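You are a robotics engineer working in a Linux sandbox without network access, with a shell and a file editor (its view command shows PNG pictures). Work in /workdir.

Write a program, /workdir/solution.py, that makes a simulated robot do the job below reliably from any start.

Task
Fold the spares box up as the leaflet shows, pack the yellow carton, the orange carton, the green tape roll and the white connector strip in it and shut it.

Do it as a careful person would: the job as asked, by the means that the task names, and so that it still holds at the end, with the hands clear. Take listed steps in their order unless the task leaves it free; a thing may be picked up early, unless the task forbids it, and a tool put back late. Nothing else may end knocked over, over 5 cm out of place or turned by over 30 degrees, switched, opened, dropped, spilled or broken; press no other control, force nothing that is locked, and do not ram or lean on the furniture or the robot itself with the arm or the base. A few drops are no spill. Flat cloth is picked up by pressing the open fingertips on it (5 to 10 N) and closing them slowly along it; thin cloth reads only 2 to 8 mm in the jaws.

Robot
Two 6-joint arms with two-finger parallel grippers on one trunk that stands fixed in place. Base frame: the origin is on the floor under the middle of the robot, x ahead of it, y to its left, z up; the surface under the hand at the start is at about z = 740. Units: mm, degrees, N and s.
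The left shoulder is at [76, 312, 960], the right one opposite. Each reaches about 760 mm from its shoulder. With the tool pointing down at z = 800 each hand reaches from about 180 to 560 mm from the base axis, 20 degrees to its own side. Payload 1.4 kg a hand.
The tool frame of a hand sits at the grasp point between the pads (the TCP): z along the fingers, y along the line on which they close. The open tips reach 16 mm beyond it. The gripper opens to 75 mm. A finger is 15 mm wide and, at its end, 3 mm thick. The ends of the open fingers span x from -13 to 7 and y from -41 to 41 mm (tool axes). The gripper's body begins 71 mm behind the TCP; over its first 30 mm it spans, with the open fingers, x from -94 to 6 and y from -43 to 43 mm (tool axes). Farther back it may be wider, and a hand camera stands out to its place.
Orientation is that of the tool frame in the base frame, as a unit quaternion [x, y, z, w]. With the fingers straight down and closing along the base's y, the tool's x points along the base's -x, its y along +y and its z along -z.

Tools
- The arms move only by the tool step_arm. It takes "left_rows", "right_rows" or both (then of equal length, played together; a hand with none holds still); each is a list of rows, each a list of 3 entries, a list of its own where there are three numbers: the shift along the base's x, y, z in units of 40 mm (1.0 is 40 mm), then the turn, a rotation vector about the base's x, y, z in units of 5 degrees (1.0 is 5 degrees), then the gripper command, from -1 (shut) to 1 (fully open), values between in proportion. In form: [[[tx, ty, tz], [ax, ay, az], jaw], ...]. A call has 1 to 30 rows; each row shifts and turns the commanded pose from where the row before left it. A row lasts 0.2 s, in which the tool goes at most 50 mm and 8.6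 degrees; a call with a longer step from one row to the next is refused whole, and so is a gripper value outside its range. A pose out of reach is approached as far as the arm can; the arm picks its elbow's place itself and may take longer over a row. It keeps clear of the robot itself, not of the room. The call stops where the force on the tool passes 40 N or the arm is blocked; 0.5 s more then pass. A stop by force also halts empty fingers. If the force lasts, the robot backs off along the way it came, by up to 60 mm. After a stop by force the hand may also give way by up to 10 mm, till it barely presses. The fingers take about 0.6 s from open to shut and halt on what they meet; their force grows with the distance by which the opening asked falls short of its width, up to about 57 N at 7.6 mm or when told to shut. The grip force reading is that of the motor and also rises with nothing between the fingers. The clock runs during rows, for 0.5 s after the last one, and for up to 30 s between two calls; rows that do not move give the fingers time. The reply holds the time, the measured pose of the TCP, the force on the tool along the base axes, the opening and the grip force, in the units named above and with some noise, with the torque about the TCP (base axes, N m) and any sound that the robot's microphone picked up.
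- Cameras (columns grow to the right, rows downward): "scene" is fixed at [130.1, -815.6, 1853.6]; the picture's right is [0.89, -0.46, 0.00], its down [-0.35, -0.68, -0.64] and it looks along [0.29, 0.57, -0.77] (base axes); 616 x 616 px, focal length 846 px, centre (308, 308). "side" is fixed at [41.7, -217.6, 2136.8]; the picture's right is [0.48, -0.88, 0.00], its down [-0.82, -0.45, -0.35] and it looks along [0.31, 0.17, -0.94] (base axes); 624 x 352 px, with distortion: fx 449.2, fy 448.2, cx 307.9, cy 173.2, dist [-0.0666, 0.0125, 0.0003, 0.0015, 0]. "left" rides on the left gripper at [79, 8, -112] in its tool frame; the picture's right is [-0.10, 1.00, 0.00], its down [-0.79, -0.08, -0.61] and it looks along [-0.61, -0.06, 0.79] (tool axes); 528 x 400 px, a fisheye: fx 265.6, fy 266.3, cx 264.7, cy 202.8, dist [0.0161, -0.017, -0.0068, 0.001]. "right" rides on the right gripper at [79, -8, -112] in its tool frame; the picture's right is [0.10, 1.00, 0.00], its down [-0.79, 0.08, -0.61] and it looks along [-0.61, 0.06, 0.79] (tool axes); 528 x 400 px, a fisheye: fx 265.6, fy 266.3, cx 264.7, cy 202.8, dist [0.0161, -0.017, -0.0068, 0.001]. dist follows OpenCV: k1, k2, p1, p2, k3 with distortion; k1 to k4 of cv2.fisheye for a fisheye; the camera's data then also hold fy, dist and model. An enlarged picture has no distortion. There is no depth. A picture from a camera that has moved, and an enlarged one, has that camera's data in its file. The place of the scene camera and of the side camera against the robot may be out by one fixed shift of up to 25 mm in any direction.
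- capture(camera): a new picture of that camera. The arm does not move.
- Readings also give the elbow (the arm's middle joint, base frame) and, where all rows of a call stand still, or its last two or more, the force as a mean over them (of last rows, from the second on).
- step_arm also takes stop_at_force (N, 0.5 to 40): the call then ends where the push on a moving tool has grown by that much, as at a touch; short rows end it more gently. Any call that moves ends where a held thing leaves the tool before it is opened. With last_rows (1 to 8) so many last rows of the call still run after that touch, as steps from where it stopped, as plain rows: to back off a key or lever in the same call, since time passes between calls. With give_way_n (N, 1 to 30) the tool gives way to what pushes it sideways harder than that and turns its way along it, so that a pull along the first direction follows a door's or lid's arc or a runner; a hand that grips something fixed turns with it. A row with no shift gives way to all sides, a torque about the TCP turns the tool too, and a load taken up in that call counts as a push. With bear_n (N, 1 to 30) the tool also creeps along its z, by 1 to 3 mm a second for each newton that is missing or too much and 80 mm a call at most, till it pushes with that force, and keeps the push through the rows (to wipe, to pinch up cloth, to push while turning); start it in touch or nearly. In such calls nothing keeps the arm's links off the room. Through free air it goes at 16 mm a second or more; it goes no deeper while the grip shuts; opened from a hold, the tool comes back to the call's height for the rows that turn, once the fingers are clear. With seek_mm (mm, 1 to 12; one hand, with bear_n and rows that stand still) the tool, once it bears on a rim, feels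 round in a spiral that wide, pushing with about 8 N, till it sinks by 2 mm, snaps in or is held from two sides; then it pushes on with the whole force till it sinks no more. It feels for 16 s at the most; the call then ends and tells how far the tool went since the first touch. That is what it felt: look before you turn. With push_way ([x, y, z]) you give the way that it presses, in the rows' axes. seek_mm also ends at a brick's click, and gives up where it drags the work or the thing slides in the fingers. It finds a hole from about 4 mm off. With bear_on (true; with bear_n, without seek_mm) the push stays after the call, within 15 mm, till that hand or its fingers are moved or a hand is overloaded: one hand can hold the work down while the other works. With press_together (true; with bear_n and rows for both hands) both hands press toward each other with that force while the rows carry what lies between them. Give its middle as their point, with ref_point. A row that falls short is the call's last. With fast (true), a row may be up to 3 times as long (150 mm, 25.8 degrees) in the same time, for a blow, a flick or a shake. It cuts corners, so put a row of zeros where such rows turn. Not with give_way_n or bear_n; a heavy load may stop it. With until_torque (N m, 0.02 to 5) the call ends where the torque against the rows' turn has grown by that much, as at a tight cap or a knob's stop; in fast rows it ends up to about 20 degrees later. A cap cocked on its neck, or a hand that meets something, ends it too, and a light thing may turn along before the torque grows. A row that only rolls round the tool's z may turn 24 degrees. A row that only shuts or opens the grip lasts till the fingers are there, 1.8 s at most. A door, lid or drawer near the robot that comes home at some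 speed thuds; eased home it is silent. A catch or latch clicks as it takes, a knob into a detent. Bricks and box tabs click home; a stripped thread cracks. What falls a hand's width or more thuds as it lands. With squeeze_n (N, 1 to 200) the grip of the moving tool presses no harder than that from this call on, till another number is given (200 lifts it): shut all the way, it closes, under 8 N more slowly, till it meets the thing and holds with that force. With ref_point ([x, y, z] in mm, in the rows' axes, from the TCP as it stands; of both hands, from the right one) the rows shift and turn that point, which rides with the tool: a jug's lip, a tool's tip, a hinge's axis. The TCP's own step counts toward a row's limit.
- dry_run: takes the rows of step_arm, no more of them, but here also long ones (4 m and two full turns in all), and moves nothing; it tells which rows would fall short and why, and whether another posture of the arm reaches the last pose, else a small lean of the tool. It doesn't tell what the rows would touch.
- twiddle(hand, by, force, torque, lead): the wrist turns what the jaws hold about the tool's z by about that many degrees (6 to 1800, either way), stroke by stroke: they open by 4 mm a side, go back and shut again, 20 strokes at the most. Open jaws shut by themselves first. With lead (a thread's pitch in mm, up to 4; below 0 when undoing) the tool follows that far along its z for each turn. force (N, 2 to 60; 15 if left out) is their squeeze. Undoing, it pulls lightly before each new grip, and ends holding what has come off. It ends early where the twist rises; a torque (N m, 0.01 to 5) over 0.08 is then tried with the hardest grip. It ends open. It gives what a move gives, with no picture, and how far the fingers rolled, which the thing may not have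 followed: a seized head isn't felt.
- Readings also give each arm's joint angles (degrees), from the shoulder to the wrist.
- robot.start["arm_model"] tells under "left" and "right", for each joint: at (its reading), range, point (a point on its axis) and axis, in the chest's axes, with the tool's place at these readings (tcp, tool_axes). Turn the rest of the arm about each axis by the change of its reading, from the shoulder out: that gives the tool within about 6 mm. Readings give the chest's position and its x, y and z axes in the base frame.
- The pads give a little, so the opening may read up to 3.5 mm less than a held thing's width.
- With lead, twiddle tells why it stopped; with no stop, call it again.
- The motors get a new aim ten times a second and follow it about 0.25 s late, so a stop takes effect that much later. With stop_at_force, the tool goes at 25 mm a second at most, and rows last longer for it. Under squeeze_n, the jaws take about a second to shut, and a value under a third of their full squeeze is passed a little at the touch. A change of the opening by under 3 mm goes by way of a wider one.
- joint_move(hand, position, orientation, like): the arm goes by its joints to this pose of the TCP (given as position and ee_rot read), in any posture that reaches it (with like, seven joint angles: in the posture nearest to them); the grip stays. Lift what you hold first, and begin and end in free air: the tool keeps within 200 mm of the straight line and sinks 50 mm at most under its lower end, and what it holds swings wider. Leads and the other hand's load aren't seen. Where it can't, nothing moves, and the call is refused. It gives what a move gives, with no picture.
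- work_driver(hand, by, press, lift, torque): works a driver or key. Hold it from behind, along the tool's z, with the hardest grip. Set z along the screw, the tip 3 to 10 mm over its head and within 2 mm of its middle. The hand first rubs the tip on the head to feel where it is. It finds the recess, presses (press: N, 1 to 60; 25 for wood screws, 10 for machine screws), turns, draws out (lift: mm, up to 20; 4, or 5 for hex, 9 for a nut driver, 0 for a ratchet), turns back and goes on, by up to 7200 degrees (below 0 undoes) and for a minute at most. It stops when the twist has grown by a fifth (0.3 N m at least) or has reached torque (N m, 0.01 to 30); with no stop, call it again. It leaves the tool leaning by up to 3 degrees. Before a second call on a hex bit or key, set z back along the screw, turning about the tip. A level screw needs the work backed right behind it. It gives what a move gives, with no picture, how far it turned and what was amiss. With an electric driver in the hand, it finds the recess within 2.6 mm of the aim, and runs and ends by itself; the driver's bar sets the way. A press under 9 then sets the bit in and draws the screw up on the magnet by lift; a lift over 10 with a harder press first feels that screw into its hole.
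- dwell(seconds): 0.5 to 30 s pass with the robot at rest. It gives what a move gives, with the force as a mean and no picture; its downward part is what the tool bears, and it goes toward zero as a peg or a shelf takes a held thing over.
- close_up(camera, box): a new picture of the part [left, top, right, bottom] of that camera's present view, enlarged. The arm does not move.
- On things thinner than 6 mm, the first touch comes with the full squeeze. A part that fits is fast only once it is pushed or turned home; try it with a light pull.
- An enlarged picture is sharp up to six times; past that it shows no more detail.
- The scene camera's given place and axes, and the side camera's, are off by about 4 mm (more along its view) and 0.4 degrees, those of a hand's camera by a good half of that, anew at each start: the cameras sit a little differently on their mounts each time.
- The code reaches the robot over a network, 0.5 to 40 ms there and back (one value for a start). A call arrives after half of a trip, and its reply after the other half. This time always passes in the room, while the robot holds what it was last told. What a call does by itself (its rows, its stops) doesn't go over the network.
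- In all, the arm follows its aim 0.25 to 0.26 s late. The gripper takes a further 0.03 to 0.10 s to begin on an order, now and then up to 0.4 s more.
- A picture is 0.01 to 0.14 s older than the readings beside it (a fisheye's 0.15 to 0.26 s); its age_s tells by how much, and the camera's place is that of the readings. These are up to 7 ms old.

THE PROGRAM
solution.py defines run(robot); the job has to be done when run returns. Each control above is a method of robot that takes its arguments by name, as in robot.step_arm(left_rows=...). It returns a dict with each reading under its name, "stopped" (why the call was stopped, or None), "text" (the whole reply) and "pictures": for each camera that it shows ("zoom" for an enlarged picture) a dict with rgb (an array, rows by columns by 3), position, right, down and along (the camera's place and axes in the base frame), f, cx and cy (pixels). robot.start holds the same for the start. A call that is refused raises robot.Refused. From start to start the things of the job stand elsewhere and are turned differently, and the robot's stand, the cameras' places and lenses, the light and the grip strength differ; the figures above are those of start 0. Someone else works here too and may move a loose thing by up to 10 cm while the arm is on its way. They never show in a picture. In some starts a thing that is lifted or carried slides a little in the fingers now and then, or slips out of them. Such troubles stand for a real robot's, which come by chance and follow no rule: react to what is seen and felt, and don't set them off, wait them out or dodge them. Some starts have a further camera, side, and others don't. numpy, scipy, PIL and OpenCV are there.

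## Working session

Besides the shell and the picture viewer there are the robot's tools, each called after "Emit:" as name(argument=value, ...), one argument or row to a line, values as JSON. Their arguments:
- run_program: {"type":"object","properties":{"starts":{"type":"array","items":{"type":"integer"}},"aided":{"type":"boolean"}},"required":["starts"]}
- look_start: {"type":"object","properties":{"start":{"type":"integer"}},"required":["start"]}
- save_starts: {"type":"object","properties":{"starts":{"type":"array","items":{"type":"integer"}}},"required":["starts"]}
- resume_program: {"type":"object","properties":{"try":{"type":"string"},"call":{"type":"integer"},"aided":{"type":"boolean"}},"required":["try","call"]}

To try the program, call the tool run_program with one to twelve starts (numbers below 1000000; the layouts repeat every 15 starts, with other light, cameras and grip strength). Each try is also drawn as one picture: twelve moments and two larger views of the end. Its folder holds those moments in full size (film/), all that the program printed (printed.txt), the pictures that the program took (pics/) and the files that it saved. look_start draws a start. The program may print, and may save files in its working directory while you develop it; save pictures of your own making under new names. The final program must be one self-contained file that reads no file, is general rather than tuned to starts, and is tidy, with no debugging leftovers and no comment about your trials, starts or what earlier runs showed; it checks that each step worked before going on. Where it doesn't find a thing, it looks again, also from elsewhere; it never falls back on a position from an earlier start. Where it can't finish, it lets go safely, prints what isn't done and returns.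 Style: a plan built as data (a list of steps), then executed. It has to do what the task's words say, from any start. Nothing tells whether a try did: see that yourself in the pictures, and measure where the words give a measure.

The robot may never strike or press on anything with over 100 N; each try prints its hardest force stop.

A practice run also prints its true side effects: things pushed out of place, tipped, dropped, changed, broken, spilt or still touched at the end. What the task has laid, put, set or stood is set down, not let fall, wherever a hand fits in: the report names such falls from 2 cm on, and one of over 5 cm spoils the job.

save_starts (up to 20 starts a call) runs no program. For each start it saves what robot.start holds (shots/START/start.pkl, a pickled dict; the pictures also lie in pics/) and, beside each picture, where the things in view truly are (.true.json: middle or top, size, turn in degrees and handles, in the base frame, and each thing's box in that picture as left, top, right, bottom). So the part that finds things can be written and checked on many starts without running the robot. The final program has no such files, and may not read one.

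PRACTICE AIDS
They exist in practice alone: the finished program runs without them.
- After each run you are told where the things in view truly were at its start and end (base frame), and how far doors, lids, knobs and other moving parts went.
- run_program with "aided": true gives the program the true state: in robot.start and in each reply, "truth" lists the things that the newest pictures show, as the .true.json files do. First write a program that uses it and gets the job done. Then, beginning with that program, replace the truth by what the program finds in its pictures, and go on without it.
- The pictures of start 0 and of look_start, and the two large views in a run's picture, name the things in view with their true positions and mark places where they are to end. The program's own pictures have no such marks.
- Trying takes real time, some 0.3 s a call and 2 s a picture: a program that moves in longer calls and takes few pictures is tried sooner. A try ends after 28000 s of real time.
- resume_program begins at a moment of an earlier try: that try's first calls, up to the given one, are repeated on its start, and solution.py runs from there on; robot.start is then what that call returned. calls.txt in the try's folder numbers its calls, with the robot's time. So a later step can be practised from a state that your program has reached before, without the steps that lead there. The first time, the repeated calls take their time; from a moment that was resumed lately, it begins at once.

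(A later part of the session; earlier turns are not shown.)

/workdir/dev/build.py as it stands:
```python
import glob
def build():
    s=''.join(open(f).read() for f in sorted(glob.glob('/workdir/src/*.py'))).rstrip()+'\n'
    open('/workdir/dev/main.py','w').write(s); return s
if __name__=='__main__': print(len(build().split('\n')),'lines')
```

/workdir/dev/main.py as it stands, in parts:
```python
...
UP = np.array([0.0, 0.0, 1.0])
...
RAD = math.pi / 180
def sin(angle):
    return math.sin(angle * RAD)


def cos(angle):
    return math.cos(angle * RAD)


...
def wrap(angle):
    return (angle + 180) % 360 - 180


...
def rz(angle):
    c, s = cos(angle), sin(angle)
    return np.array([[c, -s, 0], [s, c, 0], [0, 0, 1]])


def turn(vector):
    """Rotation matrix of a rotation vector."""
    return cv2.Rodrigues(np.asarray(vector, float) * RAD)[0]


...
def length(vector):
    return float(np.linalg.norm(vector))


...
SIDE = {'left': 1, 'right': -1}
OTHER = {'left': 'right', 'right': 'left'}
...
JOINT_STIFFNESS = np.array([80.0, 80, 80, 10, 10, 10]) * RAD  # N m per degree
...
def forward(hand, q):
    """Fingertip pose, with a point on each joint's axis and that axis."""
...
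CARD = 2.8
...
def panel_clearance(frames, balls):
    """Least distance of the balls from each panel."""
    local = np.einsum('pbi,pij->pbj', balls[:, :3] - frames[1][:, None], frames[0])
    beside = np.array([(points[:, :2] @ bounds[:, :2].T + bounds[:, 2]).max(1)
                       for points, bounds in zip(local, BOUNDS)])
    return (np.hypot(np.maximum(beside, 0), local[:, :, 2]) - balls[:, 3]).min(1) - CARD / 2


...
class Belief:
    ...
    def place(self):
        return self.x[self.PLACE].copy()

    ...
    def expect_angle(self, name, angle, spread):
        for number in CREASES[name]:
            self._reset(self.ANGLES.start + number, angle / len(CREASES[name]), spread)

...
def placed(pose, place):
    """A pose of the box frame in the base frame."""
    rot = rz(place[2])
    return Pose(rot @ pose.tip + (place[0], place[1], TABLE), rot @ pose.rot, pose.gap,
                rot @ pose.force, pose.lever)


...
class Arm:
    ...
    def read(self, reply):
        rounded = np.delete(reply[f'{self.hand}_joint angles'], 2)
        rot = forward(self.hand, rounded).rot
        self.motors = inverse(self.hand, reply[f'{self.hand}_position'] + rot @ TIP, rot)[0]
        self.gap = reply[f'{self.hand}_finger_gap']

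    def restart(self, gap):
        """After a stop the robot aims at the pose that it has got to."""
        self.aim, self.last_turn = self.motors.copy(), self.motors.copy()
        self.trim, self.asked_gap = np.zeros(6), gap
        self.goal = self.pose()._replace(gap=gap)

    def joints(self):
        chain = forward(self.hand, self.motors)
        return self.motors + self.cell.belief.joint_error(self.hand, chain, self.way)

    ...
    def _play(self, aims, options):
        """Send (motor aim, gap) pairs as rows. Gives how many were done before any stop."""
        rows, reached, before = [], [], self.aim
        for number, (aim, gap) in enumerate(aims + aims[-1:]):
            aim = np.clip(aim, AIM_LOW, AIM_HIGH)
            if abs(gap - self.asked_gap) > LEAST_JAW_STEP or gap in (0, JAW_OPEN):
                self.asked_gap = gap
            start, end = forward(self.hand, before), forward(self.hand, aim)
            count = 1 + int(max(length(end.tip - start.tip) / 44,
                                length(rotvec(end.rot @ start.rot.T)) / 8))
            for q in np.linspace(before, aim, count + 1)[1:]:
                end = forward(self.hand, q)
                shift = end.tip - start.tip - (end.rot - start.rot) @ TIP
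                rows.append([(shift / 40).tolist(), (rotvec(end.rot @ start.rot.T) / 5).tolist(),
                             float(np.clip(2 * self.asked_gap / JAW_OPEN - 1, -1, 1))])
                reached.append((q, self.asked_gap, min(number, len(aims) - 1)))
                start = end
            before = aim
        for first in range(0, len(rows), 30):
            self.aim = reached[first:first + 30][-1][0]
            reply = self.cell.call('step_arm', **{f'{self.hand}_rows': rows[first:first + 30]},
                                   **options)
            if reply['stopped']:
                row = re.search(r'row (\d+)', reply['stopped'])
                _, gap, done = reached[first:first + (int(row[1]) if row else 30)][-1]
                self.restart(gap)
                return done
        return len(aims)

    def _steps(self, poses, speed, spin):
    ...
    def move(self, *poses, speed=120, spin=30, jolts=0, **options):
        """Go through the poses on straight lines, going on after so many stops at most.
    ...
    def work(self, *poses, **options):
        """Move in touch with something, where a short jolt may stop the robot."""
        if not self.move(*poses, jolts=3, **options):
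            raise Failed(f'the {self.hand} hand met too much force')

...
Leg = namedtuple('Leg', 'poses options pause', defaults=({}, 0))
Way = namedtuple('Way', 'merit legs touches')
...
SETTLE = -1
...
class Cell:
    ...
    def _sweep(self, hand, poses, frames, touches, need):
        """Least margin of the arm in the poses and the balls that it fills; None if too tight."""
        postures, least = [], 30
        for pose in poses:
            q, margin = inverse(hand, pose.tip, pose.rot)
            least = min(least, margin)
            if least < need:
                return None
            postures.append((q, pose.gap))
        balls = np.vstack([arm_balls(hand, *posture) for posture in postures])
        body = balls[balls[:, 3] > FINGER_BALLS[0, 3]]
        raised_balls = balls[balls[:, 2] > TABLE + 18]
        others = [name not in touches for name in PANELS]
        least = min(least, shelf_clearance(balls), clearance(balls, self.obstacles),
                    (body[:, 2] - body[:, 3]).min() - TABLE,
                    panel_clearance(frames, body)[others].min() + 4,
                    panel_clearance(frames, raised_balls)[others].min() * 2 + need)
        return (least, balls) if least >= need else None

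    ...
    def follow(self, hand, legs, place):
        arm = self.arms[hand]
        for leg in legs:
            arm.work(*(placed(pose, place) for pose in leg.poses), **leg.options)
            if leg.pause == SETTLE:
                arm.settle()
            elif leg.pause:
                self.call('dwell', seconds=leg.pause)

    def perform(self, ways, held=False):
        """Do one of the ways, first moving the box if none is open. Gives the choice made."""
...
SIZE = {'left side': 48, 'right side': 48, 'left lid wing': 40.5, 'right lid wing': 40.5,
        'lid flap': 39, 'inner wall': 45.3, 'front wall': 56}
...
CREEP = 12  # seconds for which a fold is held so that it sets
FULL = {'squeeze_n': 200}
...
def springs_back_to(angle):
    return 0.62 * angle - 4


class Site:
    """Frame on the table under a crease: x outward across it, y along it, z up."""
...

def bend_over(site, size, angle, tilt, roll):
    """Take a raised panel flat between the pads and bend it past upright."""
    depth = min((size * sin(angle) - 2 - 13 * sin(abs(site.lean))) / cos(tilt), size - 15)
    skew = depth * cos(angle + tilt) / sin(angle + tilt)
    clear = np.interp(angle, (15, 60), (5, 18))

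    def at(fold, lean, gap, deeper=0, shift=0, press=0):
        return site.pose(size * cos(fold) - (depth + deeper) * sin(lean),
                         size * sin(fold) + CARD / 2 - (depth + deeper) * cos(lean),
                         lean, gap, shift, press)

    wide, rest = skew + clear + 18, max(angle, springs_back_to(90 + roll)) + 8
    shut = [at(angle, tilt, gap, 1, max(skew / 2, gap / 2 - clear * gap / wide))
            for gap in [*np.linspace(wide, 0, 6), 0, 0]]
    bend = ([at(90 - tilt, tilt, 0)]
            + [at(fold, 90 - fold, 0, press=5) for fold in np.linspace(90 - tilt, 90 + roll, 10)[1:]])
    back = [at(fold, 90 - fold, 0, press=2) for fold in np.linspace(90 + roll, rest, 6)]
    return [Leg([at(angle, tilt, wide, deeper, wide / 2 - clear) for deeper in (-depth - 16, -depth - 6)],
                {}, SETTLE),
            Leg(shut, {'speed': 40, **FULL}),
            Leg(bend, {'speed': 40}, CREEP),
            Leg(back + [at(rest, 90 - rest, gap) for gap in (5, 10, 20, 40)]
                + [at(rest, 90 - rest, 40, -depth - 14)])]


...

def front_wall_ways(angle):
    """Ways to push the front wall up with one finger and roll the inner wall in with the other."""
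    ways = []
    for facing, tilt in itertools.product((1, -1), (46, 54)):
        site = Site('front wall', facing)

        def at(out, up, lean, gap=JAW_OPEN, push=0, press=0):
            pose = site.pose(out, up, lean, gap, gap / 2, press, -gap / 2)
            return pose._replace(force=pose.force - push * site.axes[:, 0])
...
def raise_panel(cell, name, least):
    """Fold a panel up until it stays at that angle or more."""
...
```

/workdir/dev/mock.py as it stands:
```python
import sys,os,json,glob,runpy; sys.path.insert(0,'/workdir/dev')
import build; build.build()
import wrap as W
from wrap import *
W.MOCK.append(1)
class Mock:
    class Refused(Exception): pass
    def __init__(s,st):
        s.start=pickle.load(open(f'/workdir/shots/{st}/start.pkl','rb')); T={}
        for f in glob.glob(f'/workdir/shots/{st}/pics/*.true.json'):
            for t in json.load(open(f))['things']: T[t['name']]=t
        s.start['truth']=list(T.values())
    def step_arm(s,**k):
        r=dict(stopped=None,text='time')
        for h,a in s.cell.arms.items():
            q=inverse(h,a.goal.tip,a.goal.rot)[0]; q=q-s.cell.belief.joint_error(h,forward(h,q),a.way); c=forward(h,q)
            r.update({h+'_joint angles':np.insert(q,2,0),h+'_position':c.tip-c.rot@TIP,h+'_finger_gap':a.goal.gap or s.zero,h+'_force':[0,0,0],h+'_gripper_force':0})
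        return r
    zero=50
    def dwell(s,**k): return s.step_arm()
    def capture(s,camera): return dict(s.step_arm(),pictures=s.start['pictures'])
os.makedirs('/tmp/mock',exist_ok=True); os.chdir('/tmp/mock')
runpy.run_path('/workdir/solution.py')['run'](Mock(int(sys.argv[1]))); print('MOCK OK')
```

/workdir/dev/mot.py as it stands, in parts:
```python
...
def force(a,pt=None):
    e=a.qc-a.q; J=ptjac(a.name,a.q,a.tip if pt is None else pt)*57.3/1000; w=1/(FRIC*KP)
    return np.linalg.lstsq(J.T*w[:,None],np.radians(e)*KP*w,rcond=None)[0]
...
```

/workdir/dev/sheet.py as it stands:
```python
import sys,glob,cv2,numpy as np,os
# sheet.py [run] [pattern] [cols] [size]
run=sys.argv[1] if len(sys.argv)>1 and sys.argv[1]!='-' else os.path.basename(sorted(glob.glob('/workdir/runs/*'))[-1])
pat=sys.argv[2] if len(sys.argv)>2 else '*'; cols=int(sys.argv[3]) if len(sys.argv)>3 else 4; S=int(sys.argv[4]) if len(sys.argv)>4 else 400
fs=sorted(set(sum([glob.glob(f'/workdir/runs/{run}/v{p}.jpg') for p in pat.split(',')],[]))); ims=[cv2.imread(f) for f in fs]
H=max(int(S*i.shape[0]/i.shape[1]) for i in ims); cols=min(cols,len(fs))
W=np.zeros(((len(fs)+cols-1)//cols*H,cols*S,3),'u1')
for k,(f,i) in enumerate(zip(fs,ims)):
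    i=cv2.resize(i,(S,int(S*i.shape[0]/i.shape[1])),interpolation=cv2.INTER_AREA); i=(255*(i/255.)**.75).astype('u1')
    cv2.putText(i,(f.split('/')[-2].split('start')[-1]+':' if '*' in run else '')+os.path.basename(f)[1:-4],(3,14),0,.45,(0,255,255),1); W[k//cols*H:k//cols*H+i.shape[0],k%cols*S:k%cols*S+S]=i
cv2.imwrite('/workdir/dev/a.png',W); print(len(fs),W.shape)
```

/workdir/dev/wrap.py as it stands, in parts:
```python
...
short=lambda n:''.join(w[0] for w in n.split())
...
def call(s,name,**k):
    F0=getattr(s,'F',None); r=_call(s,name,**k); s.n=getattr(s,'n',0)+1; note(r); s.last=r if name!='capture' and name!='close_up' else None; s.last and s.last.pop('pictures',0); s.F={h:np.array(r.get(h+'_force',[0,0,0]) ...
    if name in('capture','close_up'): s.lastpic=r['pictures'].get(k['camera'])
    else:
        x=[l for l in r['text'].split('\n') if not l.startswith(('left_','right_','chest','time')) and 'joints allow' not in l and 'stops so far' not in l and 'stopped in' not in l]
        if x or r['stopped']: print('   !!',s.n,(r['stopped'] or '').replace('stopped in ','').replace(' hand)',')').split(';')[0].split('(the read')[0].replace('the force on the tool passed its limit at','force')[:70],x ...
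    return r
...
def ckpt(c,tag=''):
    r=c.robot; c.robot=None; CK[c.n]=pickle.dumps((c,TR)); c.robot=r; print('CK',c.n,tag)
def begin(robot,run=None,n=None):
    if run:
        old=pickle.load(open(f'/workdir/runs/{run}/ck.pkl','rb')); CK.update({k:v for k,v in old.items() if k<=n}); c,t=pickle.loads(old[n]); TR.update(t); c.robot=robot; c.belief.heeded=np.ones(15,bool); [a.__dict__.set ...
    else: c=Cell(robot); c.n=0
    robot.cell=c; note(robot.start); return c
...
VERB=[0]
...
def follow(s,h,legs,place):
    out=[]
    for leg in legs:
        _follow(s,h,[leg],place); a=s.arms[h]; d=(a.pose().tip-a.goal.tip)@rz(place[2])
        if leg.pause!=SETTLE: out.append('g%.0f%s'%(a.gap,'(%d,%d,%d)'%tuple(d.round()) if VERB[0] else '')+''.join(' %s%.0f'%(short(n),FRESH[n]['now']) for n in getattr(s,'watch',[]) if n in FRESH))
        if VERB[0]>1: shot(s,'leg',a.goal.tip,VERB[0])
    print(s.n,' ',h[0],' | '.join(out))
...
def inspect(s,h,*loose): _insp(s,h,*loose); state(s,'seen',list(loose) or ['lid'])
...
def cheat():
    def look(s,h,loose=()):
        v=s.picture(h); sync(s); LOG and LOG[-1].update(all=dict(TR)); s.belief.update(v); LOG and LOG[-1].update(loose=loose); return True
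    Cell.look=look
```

```bash
cd /workdir; mkdir -p /tmp/src_old2; cp src/*.py /tmp/src_old2/; cat > dev/ed.py <<'E'
import re,glob
def _f(k): return glob.glob(f'/workdir/src/{k}*.py')[0] if k[0].isdigit() else f'/workdir/{k}'
def sub(k,old,new):
    f=_f(k); s=open(f).read(); assert s.count(old)==1,(k,s.count(old),old[:60]); open(f,'w').write(s.replace(old,new))
def span(s,name):
    m=list(re.finditer(rf'^( *)(?:@\w+\n *)?(?:def|class) {name}\b',s,re.M)); assert len(m)==1,(name,len(m)); m=m[0]; ind=len(m[1])
    e=re.compile(rf'\n\n+(?= {{0,{ind}}}\S)|\s*\Z').search(s,m.end()); return m.start(),e.start()
def put(k,name,text):
    """replace a def (text='' deletes it)"""
    f=_f(k); s=open(f).read(); a,b=span(s,name); t=text.strip('\n')
    open(f,'w').write(s[:a]+t+s[b:] if t else s[:a].rstrip('\n')+s[b:])
def after(k,name,text):
    f=_f(k); s=open(f).read(); a,b=span(s,name); t=text.strip('\n')
    open(f,'w').write(s[:b]+('\n\n' if t[0]==' ' else '\n\n\n')+t+s[b:])
def show(k,*names):
    s=open(_f(k)).read()
    for n in names: a,b=span(s,n); print(s[a:b]+'\n')
E
cd dev; python3 - <<'E'
from ed import *
sub('50',"""                self.restart(gap)
                return done
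""","""                self.restart(gap)
                self.cell.arms[OTHER[self.hand]].resume()
                return done
""")
after('50','restart','''
    def resume(self):
        """A stop of the other hand ends this hand's push too, so take it up again."""
        goal = self.goal
        self.restart(self.asked_gap)
        if goal.force.any():
            self.move(goal)
''')
after('50','work','''
    def shortfall(self):
        """The force that would bring the point that presses onto its goal."""
        chain = forward(self.hand, self.joints())
        point, goal = (p.tip + p.rot[:, 1] * self.goal.lever for p in (chain, self.goal))
        levers = np.cross(chain.axes, point - chain.points)
        return np.linalg.solve(levers.T / JOINT_STIFFNESS @ levers * RAD / 1000, goal - point)

    def drive(self, *poses, most, **options):
        """Go through the poses one by one, adding the force that it takes to keep to them."""
        added = self.goal.force - poses[0].force
        for pose in poses:
            self.work(pose._replace(force=pose.force + added), **options)
            added = added + 0.7 * self.shortfall()
            added *= min(1, most / (length(added) + 1e-9))
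''')
sub('50',"jolts=3, **options):\n            raise","jolts=5, **options):\n            raise")
sub('60',"            arm.work(*(placed(pose, place) for pose in leg.poses), **leg.options)","            move = arm.drive if 'most' in leg.options else arm.work\n            move(*(placed(pose, place) for pose in leg.poses), **leg.options)")
after('70','pinning','''
    def swung(self, pose, angle):
        """The pose folded up about the crease."""
        rot, pivot = turn(-self.axes[:, 1] * angle), self.origin + UP * CARD / 2
        return pose._replace(tip=pivot + rot @ (pose.tip - pivot), rot=rot @ pose.rot)
''')
put('70','bend_over','''
def face_grip(site, size, angle, tilt):
    """Legs that take a raised panel flat between the pads, and the poses of that grip."""
    depth = min((size * sin(angle) - 2 - 13 * sin(abs(site.lean))) / cos(tilt), size - 15)
    skew = depth * cos(angle + tilt) / sin(angle + tilt)
    clear = np.interp(angle, (15, 60), (5, 18))

    def at(fold, lean, gap, deeper=0, shift=0, press=0):
        return site.pose(size * cos(fold) - (depth + deeper) * sin(lean),
                         size * sin(fold) + CARD / 2 - (depth + deeper) * cos(lean),
                         lean, gap, shift, press)

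    def gripping(fold, gap=0, press=0, drawn=False):
        return at(fold, 90 - fold, gap, -depth - 14 if drawn else 0, 0, press)

    wide = skew + clear + 18
    shut = [at(angle, tilt, gap, 1, max(skew / 2, gap / 2 - clear * gap / wide))
            for gap in [*np.linspace(wide, 0, 6), 0, 0]]
    return [Leg([at(angle, tilt, wide, deeper, wide / 2 - clear) for deeper in (-depth - 16, -depth - 6)],
                {}, SETTLE),
            Leg(shut + [gripping(90 - tilt)], {'speed': 40, **FULL})], gripping


def bend_over(site, size, angle, tilt, roll):
    """Grip a raised panel and bend it past upright."""
    legs, gripping = face_grip(site, size, angle, tilt)
    rest = max(angle, springs_back_to(90 + roll)) + 8
    return legs + [
        Leg([gripping(fold, press=5) for fold in np.linspace(90 - tilt, 90 + roll, 10)[1:]],
            {'speed': 40}, CREEP),
        Leg([gripping(fold, press=2) for fold in np.linspace(90 + roll, rest, 6)]
            + [gripping(rest, gap) for gap in (5, 10, 20, 40)] + [gripping(rest, 40, drawn=True)])]
''')
put('70','front_wall_ways','''
FRONT = ['front wall', 'wall top', 'inner wall', 'left front ear', 'right front ear']


def front_wall_ways(belief):
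    """Ways to grip the inner wall and swing the front wall up by it."""
    start, angle, ways = belief.angle('front wall'), belief.angle('inner wall'), []
    for facing, tilt, end in itertools.product((1, -1), (50, 40, 30), (92, 80)):
        wall = Site('front wall', facing)
        legs, gripping = face_grip(Site('inner wall', facing), SIZE['inner wall'], angle, tilt)
        legs = [leg._replace(poses=[wall.swung(pose, start) for pose in leg.poses]) for leg in legs]
        held, rest = gripping(90 - tilt), springs_back_to(end) + 5
        pushing = held._replace(force=-3 * wall.axes[:, 0] - UP)
        ways.append(Way(tilt + end, legs + [
            Leg([wall.swung(pushing, fold) for fold in np.linspace(start, end, 12)], {'most': 8}, CREEP),
            Leg([wall.swung(held, fold) for fold in np.linspace(end, rest, 5)]
                + [wall.swung(gripping(90 - tilt, *values), rest)
                   for values in ((5,), (15,), (40,), (40, 0, True))])], FRONT))
    return ways


def inner_wall_ways(belief):
    """Ways to roll the inner wall in with one finger while the other backs the front wall."""
    wall, bend, ways = belief.angle('front wall'), belief.angle('inner wall'), []
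    for facing in (1, -1):
        site = Site('front wall', facing)

        def at(fold, bend, gap=44, reach=33, clear=0, above=0):
            top = fold + np.clip(bend - 50, 0, 90)
            out, up = (48.5 * f(fold) + 7 * f(top) + reach * f(fold + bend) + CARD / 2 * f(fold + bend - 90)
                       for f in (cos, sin))
            return site.pose(out + clear, up + CARD / 2 + above, 0, gap, -gap / 2, 0, -gap / 2)

        push = [at(fold, bend, clear=4) for fold in np.linspace(wall, 91, 5)]
        over = [at(91, part, clear=2) for part in np.arange(bend, 112, 8)]
        shut = [at(91, part, gap) for part, gap in ((116, 40), (124, 36), (134, 32), (144, 28), (153, 24),
                                                   (162, 20), (169, 16), (176, 12), (180, 8))]
        ways.append(Way(0, [
            Leg([at(wall, bend, clear=22, above=above) for above in (30, 0)], {'speed': 60}),
            Leg(push, {'speed': 40, **FULL}),
            Leg(over, {'most': 22}),
            Leg(shut[:4], {'most': 22}),
            Leg(shut[4:], {'most': 22}, 2),
            Leg([at(90, 180, gap) for gap in (0, 0, 0)], {}, 2),
            Leg([site.pose(-3.5, up, 0, gap) for up, gap in ((20, 16), (20, 30), (70, 30))])], FRONT))
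    return ways
''')
sub('60',"panel_clearance(frames, raised_balls)[others].min() * 2 + need)","(panel_clearance(frames, raised_balls)[others].min() - 3) * 2 + need)")
sub('dev/wrap.py',"s.F={h:np.array(r.get(h+'_force',[0,0,0])) for h in SIDE}","s.F={h:np.array(r[h+'_force']) for h in SIDE} if 'left_force' in r else F0")
sub('dev/wrap.py',"'(%d,%d,%d)'%tuple(d.round()) if VERB[0] else '')","'(%d,%d,%d)'%tuple(d.round())+('F%d,%d,%d'%tuple((a.goal.force@rz(place[2])).round()) if 'most' in leg.options else '') if VERB[0] else '')")
E
cd ..; cat > solution.py <<'E'
import sys
sys.path.insert(0,'/workdir/dev')
from wrap import *
def run(robot):
  c=begin(robot,'051_start14',162); B=c.belief; cheat()
  try:
    raise_panel(c,'inner wall',17); ckpt(c)
    VERB[0]=130
    c.perform(front_wall_ways(B),True); B.expect_angle('front wall',52,5); c.inspect('right','front wall','inner wall'); ckpt(c)
    c.perform(inner_wall_ways(B),True); print(c.clicks)
    c.inspect('right'); ckpt(c)
  finally: end()
E
python3 dev/mock.py 14 | tail -8 | cut -c1-200
```

```text
213   r g50(0,0,0) fw-0 lfe-0 ls0 | g50(0,0,0)F0,0,0 fw-0 lfe-0 ls0 | g40(0,0,0) fw-0 lfe-0 ls0
215 seen 456,-269,-13 /443,-263,-14 t0 fw=52/0 iw=43/? [181. 198.]
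CK 215 
241   r g44(0,0,0) fw-0 lfe-0 ls0 | g44(0,0,0) fw-0 lfe-0 ls0 | g44(0,0,0)F0,0,0 fw-0 lfe-0 ls0 | g28(0,0,0)F0,0,0 fw-0 lfe-0 ls0 | g8(0,0,0)F0,0,0 fw-0 lfe-0 ls0 | g50(0,0,0) fw-0 lfe-0 ls0 | g30(0,0
0
243 seen 456,-269,-13 /443,-263,-14 t0 l=0/? [181. 198.]
CK 243 
MOCK OK
```

Emit:
resume_program(
  try="051_start14",
  call=162,
  aided=true,
)

```text
start 14: the program ran to its end; ended at 621 s after 101 calls; force stops 0; side effects: sb box lid is still touched; picture: runs/062_start14/film.png
truly, at the start (base frame, mm): spares box middle [443.0, -263.0, 741.0], turned -14.0 degrees; yellow carton middle [357.0, 113.0, 749.0], turned 131.0 degrees; spares box inside top [443.0, -261.0, 743.0], turned -14.0 degrees; orange carton middle [723.0, 91.0, 749.0], turned -16.0 degrees; green tape roll middle [465.0, 114.0, 749.0], turned 155.0 degrees; white connector strip middle [542.0, 188.0, 748.0], turned -163.0 degrees; brass thumb nut middle [355.0, 515.0, 747.0], turned -90.0 degrees; spares box left side middle [335.0, -236.0, 741.0], turned to 0.0 degrees (shut 90.0, open 0.0); rusty burr middle [355.0, 425.0, 755.0], turned -90.0 degrees; ring burr middle [355.0, 590.0, 752.0], turned -90.0 degrees; coffee grinder middle [495.0, 515.0, 808.0], turned -90.0 degrees; spares box left back ear middle [361.0, -134.0, 741.0], turned to 0.0 degrees (shut 90.0, open 0.0); spares box back wall middle [468.0, -160.0, 741.0], turned to -0.0 degrees (shut 90.0, open 0.0); spares box left front ear middle [309.0, -341.0, 741.0], turned to -0.0 degrees (shut 90.0, open 0.0); spares box front wall middle [417.0, -366.0, 741.0], turned to -0.0 degrees (shut 90.0, open 0.0); new burr middle [400.0, 355.0, 755.0], turned -90.0 degrees
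truly, at the end (base frame, mm): spares box middle [465.0, -267.0, 742.0], turned -11.0 degrees; yellow carton middle [357.0, 113.0, 749.0], turned 131.0 degrees; spares box inside top [465.0, -265.0, 743.0], turned -11.0 degrees; orange carton middle [723.0, 91.0, 749.0], turned -16.0 degrees; green tape roll middle [465.0, 114.0, 749.0], turned 155.0 degrees; white connector strip middle [542.0, 188.0, 748.0], turned -163.0 degrees; spares box lid middle [503.0, -64.0, 741.0], turned to 0.1 degrees (shut 90.0, open 0.0); spares box back wall middle [484.0, -163.0, 741.0], turned to -0.1 degrees (shut 90.0, open 0.0); spares box left lid wing middle [405.0, -43.0, 742.0], turned to 0.2 degrees (shut 90.0, open 0.0); spares box right lid wing middle [602.0, -80.0, 742.0], turned to 0.3 degrees (shut 90.0, open 0.0); spares box lid flap middle [521.0, 30.0, 742.0], turned to 0.4 degrees (shut 90.0, open 0.0); spares box left back ear middle [416.0, -175.0, 771.0], turned to 82.8 degrees (shut 90.0, open 0.0); spares box right back ear middle [544.0, -197.0, 770.0], turned to 79.0 degrees (shut 90.0, open 0.0); spares box inner wall middle [446.0, -366.0, 804.0], turned to 73.6 degrees (shut 90.0, open 0.0); spares box left side middle [375.0, -250.0, 765.0], turned to 77.7 degrees (shut 90.0, open 0.0); spares box right side middle [554.0, -284.0, 765.0], turned to 80.3 degrees (shut 90.0, open 0.0)
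truly, parts that move: spares box left side turns from 90 (shut) to 0 (open) degrees: 0 at the start, 0 to 77.7 on the way, 77.7 at the end; spares box left back ear turns from 90 (shut) to 0 (open) degrees: 0 at the start, 0 to 83.4 on the way, 82.8 at the end; spares box back wall turns from 90 (shut) to 0 (open) degrees: -0 at the start, -1.3 to 7 on the way, -0.1 at the end; spares box left front ear turns from 90 (shut) to 0 (open) degrees: -0 at the start, -0 to 91.8 on the way, 84.1 at the end; spares box front wall turns from 90 (shut) to 0 (open) degrees: -0 at the start, -0.2 to 90.9 on the way, 70 at the end; spares box lid turns from 90 (shut) to 0 (open) degrees: 1 at the start, 0 to 2.4 on the way, 0.1 at the end; spares box lid flap turns from 90 (shut) to 0 (open) degrees: 0.5 at the start, 0.4 to 0.5 on the way, 0.4 at the end; spares box right back ear turns from 90 (shut) to 0 (open) degrees: 79.6 at the start, 79 to 79.6 on the way, 79 at the end
180   r g50 iw-0 wt1 fw-0 | g32 iw9 wt-0 fw0 | g60 iw9 wt-0 fw0
182 seen 461,-269,-13 /462,-268,-12 t0 iw=8/9 [150. 185.]
195   r g49 iw11 wt0 fw-0 | g39 iw49 wt6 fw-0 | g59 iw25 wt0 fw0
197 seen 460,-266,-12 /462,-266,-11 t0 iw=26/25 [149. 184.]
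CK 197 
225   r g2(-3,1,1) fw3 wt6 iw40 lfe83 rfe83 | g2(0,5,-1)F2,3,1 fw81 wt5 iw43 lfe87 rfe87 | g40(1,0,-2) fw46 wt1 iw36 lfe84 rfe83
227 seen 466,-268,-11 /465,-267,-11 t0 fw=46/46 iw=37/36 [209. 249.]
CK 227 
261   r g44(-1,-4,-2) fw46 wt1 iw36 rfe83 | g44(0,-2,-3) fw83 wt4 iw44 lfe88 rfe88 | g43(0,0,7)F1,1,-4 fw91 wt10 iw85 lfe92 rfe92 | g29(-1,1,20)F1,2,-15 fw91 wt8 iw99 lfe91 rfe91 | g13(-4,2,21)F2,1,-22 fw90 wt6 iw119 lfe90 rfe90 | g10(0,-4,28) fw90 wt5 iw128 lfe90 rfe90 | g30(1,1,-4) fw70 wt3 iw88 lfe84 rfe85
0
263 seen 465,-271,-11 /465,-267,-11 t0 l=0/0 [202. 247.]
CK 263
```

```bash
cd /workdir/dev; python3 - <<'E'
from ed import *
after('70','front_wall_ways','''
def wall_top_ways(belief):
    """Ways to break the wall top's first crease while the pads hold its second one flat."""
    wall, ways = belief.angle('front wall'), []
    for facing, roll in itertools.product((1, -1), (55, 48, 40)):
        site = Site('front wall', facing, 18 * facing)

        def at(fold, roll, gap, shift=0, radius=46, above=0, press=0):
            return site.pose(radius * cos(fold) - above * sin(roll),
                             radius * sin(fold) + CARD / 2 + above * cos(roll), -roll, gap, shift, press)

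        grip = [at(wall + (78 - wall) * part, -12, 50 * (1 - part), -14 * (1 - part))
                for part in (0, 0.2, 0.4, 0.6, 0.8, 1, 1, 1)]
        bend = [at(fold, part, 0, 0, 47.5, press=3)
                for fold, part in zip(np.linspace(78, 60, 10), np.linspace(-12, roll, 10))]
        back = [at(60, part, 0, 0, 48) for part in np.linspace(roll, 24, 4)]
        ways.append(Way(roll, [
            Leg([at(wall, -5, 50, -14, above=72), at(wall, -5, 50, -14, above=62)], {}, SETTLE),
            Leg(grip, {'speed': 50, **FULL}),
            Leg(bend[:5], {'most': 14}),
            Leg(bend[5:], {'most': 14}, CREEP),
            Leg(back + [at(60, 24, gap, 0, 48, above) for gap, above in ((6, 0), (16, 3), (40, 12), (40, 66))])],
            FRONT))
    return ways
''')
sub('70',"top = fold + np.clip(bend - 50, 0, 90)","top = fold + min(bend * 0.7, 90)")
E
cd ..; cat > solution.py <<'E'
import sys
sys.path.insert(0,'/workdir/dev')
from wrap import *
def run(robot):
  c=begin(robot,'062_start14',227); B=c.belief; cheat()
  try:
    VERB[0]=130
    c.perform(wall_top_ways(B),True); B.expect_angle('inner wall',70,5); c.inspect('right','front wall','wall top','inner wall'); ckpt(c)
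    c.perform(inner_wall_ways(B),True); print(c.clicks)
    c.inspect('right'); ckpt(c)
    print({short(n):t.get('handles') for n,t in TR.items() if t.get('handles')})
  finally: end()
E
python3 dev/mock.py 14 | tail -3 | cut -c1-200
```

```text
CK 270 
{'lbe': [[375.0, -117.0, 741.0]], 'lfe': [[313.0, -365.0, 741.0]], 'iw': [[441.0, -389.0, 820.0]], 'rfe': [[488.0, -357.0, 771.0]], 'llw': [[394.0, -29.0, 742.0]], 'rbe': [[524.0, -190.0, 770.0]], 'lf
MOCK OK
```

Emit:
resume_program(
  try="062_start14",
  call=227,
  aided=true,
)

```text
start 14: the program ran to its end; ended at 653 s after 59 calls; force stops 0; side effects: sb box lid is still touched; picture: runs/063_start14/film.png
truly, at the start (base frame, mm): spares box middle [443.0, -263.0, 741.0], turned -14.0 degrees; yellow carton middle [357.0, 113.0, 749.0], turned 131.0 degrees; spares box inside top [443.0, -261.0, 743.0], turned -14.0 degrees; orange carton middle [723.0, 91.0, 749.0], turned -16.0 degrees; green tape roll middle [465.0, 114.0, 749.0], turned 155.0 degrees; white connector strip middle [542.0, 188.0, 748.0], turned -163.0 degrees; brass thumb nut middle [355.0, 515.0, 747.0], turned -90.0 degrees; spares box left side middle [335.0, -236.0, 741.0], turned to 0.0 degrees (shut 90.0, open 0.0); rusty burr middle [355.0, 425.0, 755.0], turned -90.0 degrees; ring burr middle [355.0, 590.0, 752.0], turned -90.0 degrees; coffee grinder middle [495.0, 515.0, 808.0], turned -90.0 degrees; spares box left back ear middle [361.0, -134.0, 741.0], turned to 0.0 degrees (shut 90.0, open 0.0); spares box back wall middle [468.0, -160.0, 741.0], turned to -0.0 degrees (shut 90.0, open 0.0); spares box left front ear middle [309.0, -341.0, 741.0], turned to -0.0 degrees (shut 90.0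, open 0.0); spares box front wall middle [417.0, -366.0, 741.0], turned to -0.0 degrees (shut 90.0, open 0.0); new burr middle [400.0, 355.0, 755.0], turned -90.0 degrees
truly, at the end (base frame, mm): spares box middle [465.0, -268.0, 742.0], turned -11.0 degrees; yellow carton middle [357.0, 113.0, 749.0], turned 131.0 degrees; spares box inside top [466.0, -266.0, 743.0], turned -11.0 degrees; orange carton middle [723.0, 91.0, 749.0], turned -16.0 degrees; green tape roll middle [465.0, 114.0, 749.0], turned 155.0 degrees; white connector strip middle [542.0, 188.0, 748.0], turned -163.0 degrees; spares box lid middle [503.0, -65.0, 741.0], turned to 0.1 degrees (shut 90.0, open 0.0); spares box back wall middle [485.0, -164.0, 741.0], turned to -0.1 degrees (shut 90.0, open 0.0); spares box left lid wing middle [405.0, -43.0, 742.0], turned to 0.3 degrees (shut 90.0, open 0.0); spares box right lid wing middle [603.0, -80.0, 742.0], turned to 0.3 degrees (shut 90.0, open 0.0); spares box lid flap middle [521.0, 29.0, 742.0], turned to 0.4 degrees (shut 90.0, open 0.0); spares box left back ear middle [416.0, -175.0, 771.0], turned to 82.8 degrees (shut 90.0, open 0.0); spares box right back ear middle [544.0, -198.0, 770.0], turned to 78.9 degrees (shut 90.0, open 0.0); spares box inner wall middle [447.0, -364.0, 804.0], turned to 26.6 degrees (shut 90.0, open 0.0); spares box left side middle [375.0, -251.0, 765.0], turned to 77.7 degrees (shut 90.0, open 0.0); spares box right side middle [554.0, -284.0, 765.0], turned to 80.3 degrees (shut 90.0, open 0.0)
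truly, parts that move: spares box left side turns from 90 (shut) to 0 (open) degrees: 0 at the start, 0 to 77.7 on the way, 77.7 at the end; spares box left back ear turns from 90 (shut) to 0 (open) degrees: 0 at the start, 0 to 83.4 on the way, 82.8 at the end; spares box back wall turns from 90 (shut) to 0 (open) degrees: -0 at the start, -1.9 to 7 on the way, -0.1 at the end; spares box left front ear turns from 90 (shut) to 0 (open) degrees: -0 at the start, -0 to 106.2 on the way, 83.6 at the end; spares box front wall turns from 90 (shut) to 0 (open) degrees: -0 at the start, -0.2 to 88.8 on the way, 63.8 at the end; spares box lid turns from 90 (shut) to 0 (open) degrees: 1 at the start, 0 to 2.4 on the way, 0.1 at the end; spares box lid flap turns from 90 (shut) to 0 (open) degrees: 0.5 at the start, 0.4 to 0.5 on the way, 0.4 at the end; spares box right back ear turns from 90 (shut) to 0 (open) degrees: 79.6 at the start, 78.9 to 79.6 on the way, 78.9 at the end
251   r g2(-1,-5,-2) fw73 wt1 iw6 lfe84 rfe85 | g2(-1,7,0)F0,-1,1 fw82 wt17 iw6 lfe87 rfe88 | g2(0,0,0)F1,-4,-1 fw65 wt66 iw8 lfe84 rfe83 | g40(0,-1,-4) fw46 wt37 iw24 lfe84 rfe83
253 seen 463,-267,-11 /465,-267,-11 t0 fw=48/46 wt=38/37 iw=62/24 [180. 243.]
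CK 253 
284   r g44(-2,-4,-2) fw46 wt37 iw24 lfe84 rfe83 | g44(-2,-2,0) fw76 wt46 iw33 lfe87 rfe86 | g44(-2,-1,7)F1,-1,-5 fw78 wt56 iw49 lfe92 rfe88 | g29(-2,-4,20)F3,2,-18 fw80 wt61 iw47 lfe91 rfe88 | g9(-5,-2,22)F3,1,-22 fw82 wt80 iw33 lfe89 rfe89 | g0(-1,-5,30) fw85 wt89 iw24 lfe89 rfe89 | g30(1,-1,-5) fw64 wt59 iw31 lfe84 rfe83
0
286 seen 466,-271,-11 /465,-268,-11 t0 l=0/0 [197. 271.]
CK 286 
{'lbe': [[438.0, -177.0, 766.0]], 'lfe': [[411.0, -343.0, 766.0]], 'iw': [[449.0, -355.0, 816.0]], 'rfe': [[488.0, -357.0, 770.0]], 'llw': [[394.0, -30.0, 742.0]], 'rbe': [[525.0, -190.0, 769.0]], 'lf': [[523.0, 42.0, 742.0]], 'rlw': [[618.0, -72.0, 742.0]]}
```

```bash
cd /workdir; python3 dev/sheet.py - '02[678]*leg*' 4 350
```

```text
5 (700, 1400, 3)
```

View /workdir/dev/a.png

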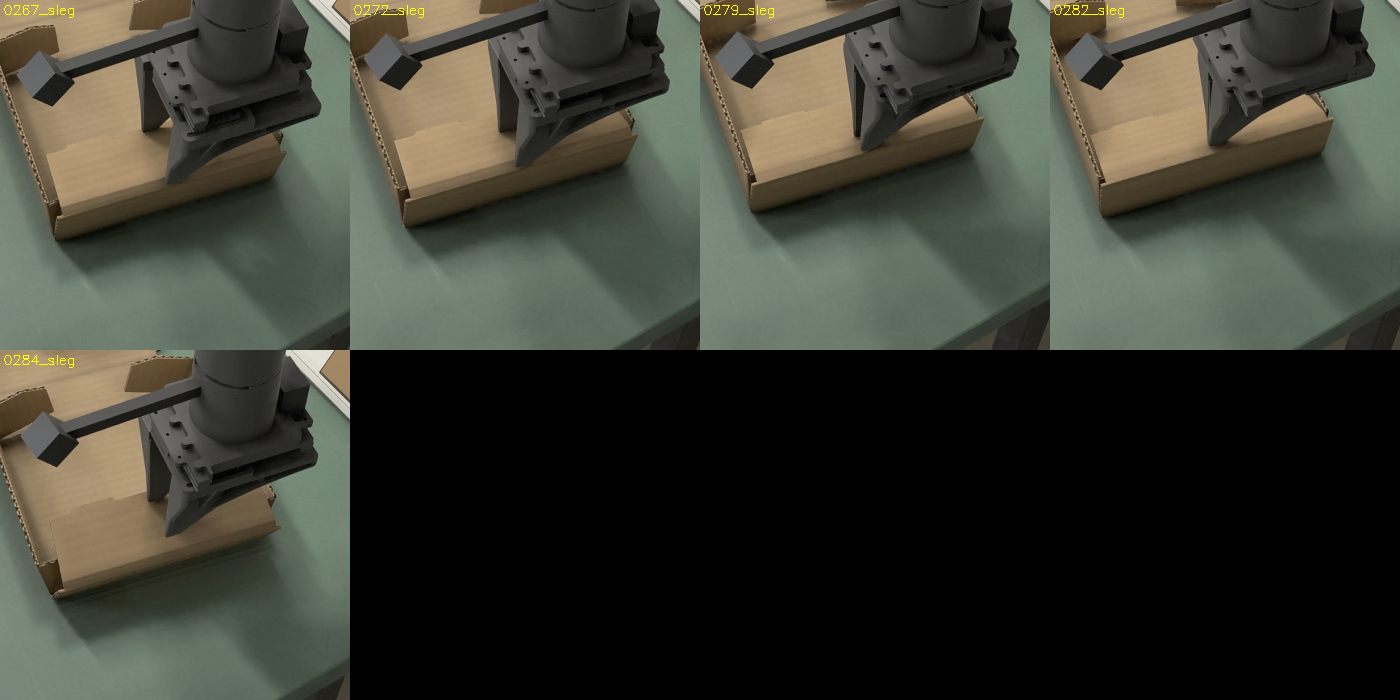

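```bash
cd /workdir/dev; python3 - <<'E'
from ed import *
put('70','inner_wall_ways','''
def inner_wall_ways(belief):
    """Ways to roll the inner wall in with one finger while the other backs the front wall."""
    wall, start, ways = belief.angle('front wall'), belief.angle('inner wall'), []
    for facing, lean in itertools.product((1, -1), (20, 5)):
        site = Site('front wall', facing)

        def at(fold, bend, gap=68, tilt=lean, clear=0, above=0):
            out, up = (48.5 * f(fold) + 7 * f(fold + bend / 2) + 31 * f(fold + bend)
                       + CARD / 2 * f(fold + bend - 90) for f in (cos, sin))
            return site.pose(out + clear, up + CARD / 2 + above, tilt, gap, -gap / 2, 0, -gap / 2)

        push = [at(*angles, clear=3) for angles in np.linspace((wall, start), (78, max(start, 75)), 5)]
        over = [at(80, bend, clear=1) for bend in np.linspace(max(start, 80), 122, 6)]
        shut = [at(fold, bend, gap, lean * part) for fold, bend, gap, part in (
            (82, 124, 52, 0.8), (88, 126, 39, 0.6), (90, 134, 32, 0.4), (90, 144, 28, 0.2), (90, 153, 24, 0),
            (90, 162, 20, 0), (90, 169, 16, 0), (90, 176, 12, 0), (90, 180, 8, 0))]
        ways.append(Way(lean, [
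            Leg([at(wall, start, clear=20, above=above) for above in (30, 4)], {'speed': 60}),
            Leg(push, {'speed': 40, **FULL}),
            Leg(over, {'most': 18}),
            Leg(shut[:4], {'most': 18}),
            Leg(shut[4:], {'most': 18}, 2),
            Leg([at(90, 180, 9, 0)._replace(gap=0)] * 3, {}, 2),
            Leg([site.pose(-3.5, up, 0, gap) for up, gap in ((20, 16), (20, 30), (70, 30))])], FRONT))
    return ways
''')
E
cd ..; cat > solution.py <<'E'
import sys
sys.path.insert(0,'/workdir/dev')
from wrap import *
def run(robot):
  c=begin(robot,'063_start14',253); B=c.belief; cheat()
  try:
    VERB[0]=130
    c.perform(inner_wall_ways(B),True); print(c.clicks)
    c.inspect('right'); ckpt(c)
  finally: end()
E
python3 dev/mock.py 14 | tail -1 | cut -c1-200
```

```text
MOCK OK
```

Emit:
resume_program(
  try="063_start14",
  call=253,
  aided=true,
)

```text
start 14: the program ran to its end; ended at 662 s after 38 calls; force stops 0; side effects: sb box lid is still touched; picture: runs/064_start14/film.png
truly, at the start (base frame, mm): spares box middle [443.0, -263.0, 741.0], turned -14.0 degrees; yellow carton middle [357.0, 113.0, 749.0], turned 131.0 degrees; spares box inside top [443.0, -261.0, 743.0], turned -14.0 degrees; orange carton middle [723.0, 91.0, 749.0], turned -16.0 degrees; green tape roll middle [465.0, 114.0, 749.0], turned 155.0 degrees; white connector strip middle [542.0, 188.0, 748.0], turned -163.0 degrees; brass thumb nut middle [355.0, 515.0, 747.0], turned -90.0 degrees; spares box left side middle [335.0, -236.0, 741.0], turned to 0.0 degrees (shut 90.0, open 0.0); rusty burr middle [355.0, 425.0, 755.0], turned -90.0 degrees; ring burr middle [355.0, 590.0, 752.0], turned -90.0 degrees; coffee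 grinder middle [495.0, 515.0, 808.0], turned -90.0 degrees; spares box left back ear middle [361.0, -134.0, 741.0], turned to 0.0 degrees (shut 90.0, open 0.0); spares box back wall middle [468.0, -160.0, 741.0], turned to -0.0 degrees (shut 90.0, open 0.0); spares box left front ear middle [309.0, -341.0, 741.0], turned to -0.0 degrees (shut 90.0, open 0.0); spares box front wall middle [417.0, -366.0, 741.0], turned to -0.0 degrees (shut 90.0, open 0.0); new burr middle [400.0, 355.0, 755.0], turned -90.0 degrees
truly, at the end (base frame, mm): spares box middle [465.0, -268.0, 742.0], turned -11.0 degrees; yellow carton middle [357.0, 113.0, 749.0], turned 131.0 degrees; spares box inside top [466.0, -266.0, 743.0], turned -11.0 degrees; orange carton middle [723.0, 91.0, 749.0], turned -16.0 degrees; green tape roll middle [465.0, 114.0, 749.0], turned 155.0 degrees; white connector strip middle [542.0, 188.0, 748.0], turned -163.0 degrees; spares box lid middle [504.0, -65.0, 741.0], turned to 0.1 degrees (shut 90.0, open 0.0); spares box back wall middle [485.0, -164.0, 742.0], turned to -0.1 degrees (shut 90.0, open 0.0); spares box left lid wing middle [406.0, -43.0, 742.0], turned to 0.3 degrees (shut 90.0, open 0.0); spares box right lid wing middle [603.0, -81.0, 742.0], turned to 0.3 degrees (shut 90.0, open 0.0); spares box lid flap middle [522.0, 29.0, 742.0], turned to 0.4 degrees (shut 90.0, open 0.0); spares box left back ear middle [417.0, -175.0, 770.0], turned to 82.8 degrees (shut 90.0, open 0.0); spares box right back ear middle [544.0, -198.0, 770.0], turned to 78.9 degrees (shut 90.0, open 0.0); spares box inner wall middle [449.0, -354.0, 794.0], turned to 60.8 degrees (shut 90.0, open 0.0); spares box left side middle [376.0, -251.0, 765.0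], turned to 79.0 degrees (shut 90.0, open 0.0); spares box right side middle [554.0, -284.0, 765.0], turned to 80.3 degrees (shut 90.0, open 0.0)
truly, parts that move: spares box left side turns from 90 (shut) to 0 (open) degrees: 0 at the start, 0 to 79 on the way, 79 at the end; spares box left back ear turns from 90 (shut) to 0 (open) degrees: 0 at the start, 0 to 82.8 on the way, 82.8 at the end; spares box back wall turns from 90 (shut) to 0 (open) degrees: -0 at the start, -1.1 to 0.9 on the way, -0.1 at the end; spares box left front ear turns from 90 (shut) to 0 (open) degrees: -0 at the start, -0 to 110.8 on the way, 83.7 at the end; spares box front wall turns from 90 (shut) to 0 (open) degrees: -0 at the start, -0 to 92.7 on the way, 51.7 at the end; spares box lid turns from 90 (shut) to 0 (open) degrees: 0.1 at the start, 0 to 1.2 on the way, 0.1 at the end; spares box inner wall turns from 90 (shut) to 0 (open) degrees: 36.3 at the start, 5.8 to 107.7 on the way, 60.8 at the end; spares box left lid wing turns from 90 (shut) to 0 (open) degrees: 0.2 at the start, 0.2 to 0.3 on the way, 0.3 at the end
   !! 273 row 3 (right): the held thing left the tool  [-1.8  1.8 19.2] [ 1.8 -1.2  2.4]
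   !! 275 row 2 (right): the held thing left the tool  [ 4.6 -5.1 13. ] [ 1.2 -1.7  1.8]
   !! 279 row 2 (right): the held thing left the tool  [-7.1  4.8 16.7] [1.2 0.  3.1]
289   r g68(-2,-5,-2) fw46 wt37 iw24 lfe84 rfe83 | g68(-3,-2,-4) fw76 wt44 iw31 lfe85 rfe86 | g68(-3,8,9)F2,0,-4 fw93 wt43 iw40 lfe110 rfe106 | g28(4,0,-18)F3,1,-11 fw88 wt90 iw65 lfe90 rfe90 rs89 | g9(-1,0,2)F0,0,2 fw90 wt72 iw108 lfe90 rfe90 | g8(-1,0,2) fw90 wt72 iw108 lfe90 rfe90 | g30(-2,3,-3) fw52 wt47 iw61 lfe84 rfe83
0
291 seen 466,-272,-11 /465,-268,-11 t0 l=0/0 [174. 242.]
CK 291
```

```bash
cd /workdir/dev; python3 - <<'E'
from ed import *
put('70','inner_wall_ways','''
def inner_wall_ways(belief):
    """Ways to pinch the inner wall against the front wall, rolling it down into the slots."""
    wall, start, ways = belief.angle('front wall'), belief.angle('inner wall'), []
    for facing, lean in itertools.product((1, -1), (42,)):
        site = Site('front wall', facing)

        def at(fold, bend, tilt, gap=None, press=0, above=0):
            top = fold + min(90, 0.6 * bend)
            out, up = (48.5 * f(fold) + 7 * f(top) + 19 * f(fold + bend)
                       + (CARD / 2 + above) * f(fold + bend - 90) for f in (cos, sin))
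            width = gap or (CARD / 2 - out) / cos(tilt) + 18 * max(0, -sin(tilt))
            pose = site.pose(out, up + CARD / 2, tilt, width, -width / 2, press, -width / 2)
            return pose._replace(gap=gap or width - 5, force=pose.force - press / 5 * site.axes[:, 0])

        bend = max(start, 84)
        push = [at(*angles, lean, JAW_OPEN, 2) for angles in np.linspace((wall, start), (82, bend), 6)]
        close = [at(fold, bend, lean, gap, press) for fold, gap, press in np.linspace((82, 70, 3), (90, 38, 7), 6)]
        pinch = [at(90, *angles, None, 10) for angles in np.linspace((bend, lean), (174, -6), 10)]
        rock = [at(90, 180, tilt, None, 10)._replace(gap=0) for tilt in (-8, -14, -20, -26)]
        ways.append(Way(lean, [
            Leg([at(wall, start, lean, JAW_OPEN, 0, above) for above in (35, 12)], {'speed': 60}, SETTLE),
            Leg(push, {'speed': 40, 'squeeze_n': 40}),
            Leg(close, {'most': 5}),
            Leg(pinch[:5]), Leg(pinch[5:]), *[Leg([pose], {}, 1) for pose in rock],
            Leg([site.pose(-3.5, up, tilt, gap) for up, tilt, gap in ((32, -15, 24), (32, 0, 40), (70, 0, 40))])], FRONT))
    return ways
''')
E
cd ..; python3 dev/mock.py 14 | tail -1 | cut -c1-200
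```

```text
MOCK OK
```

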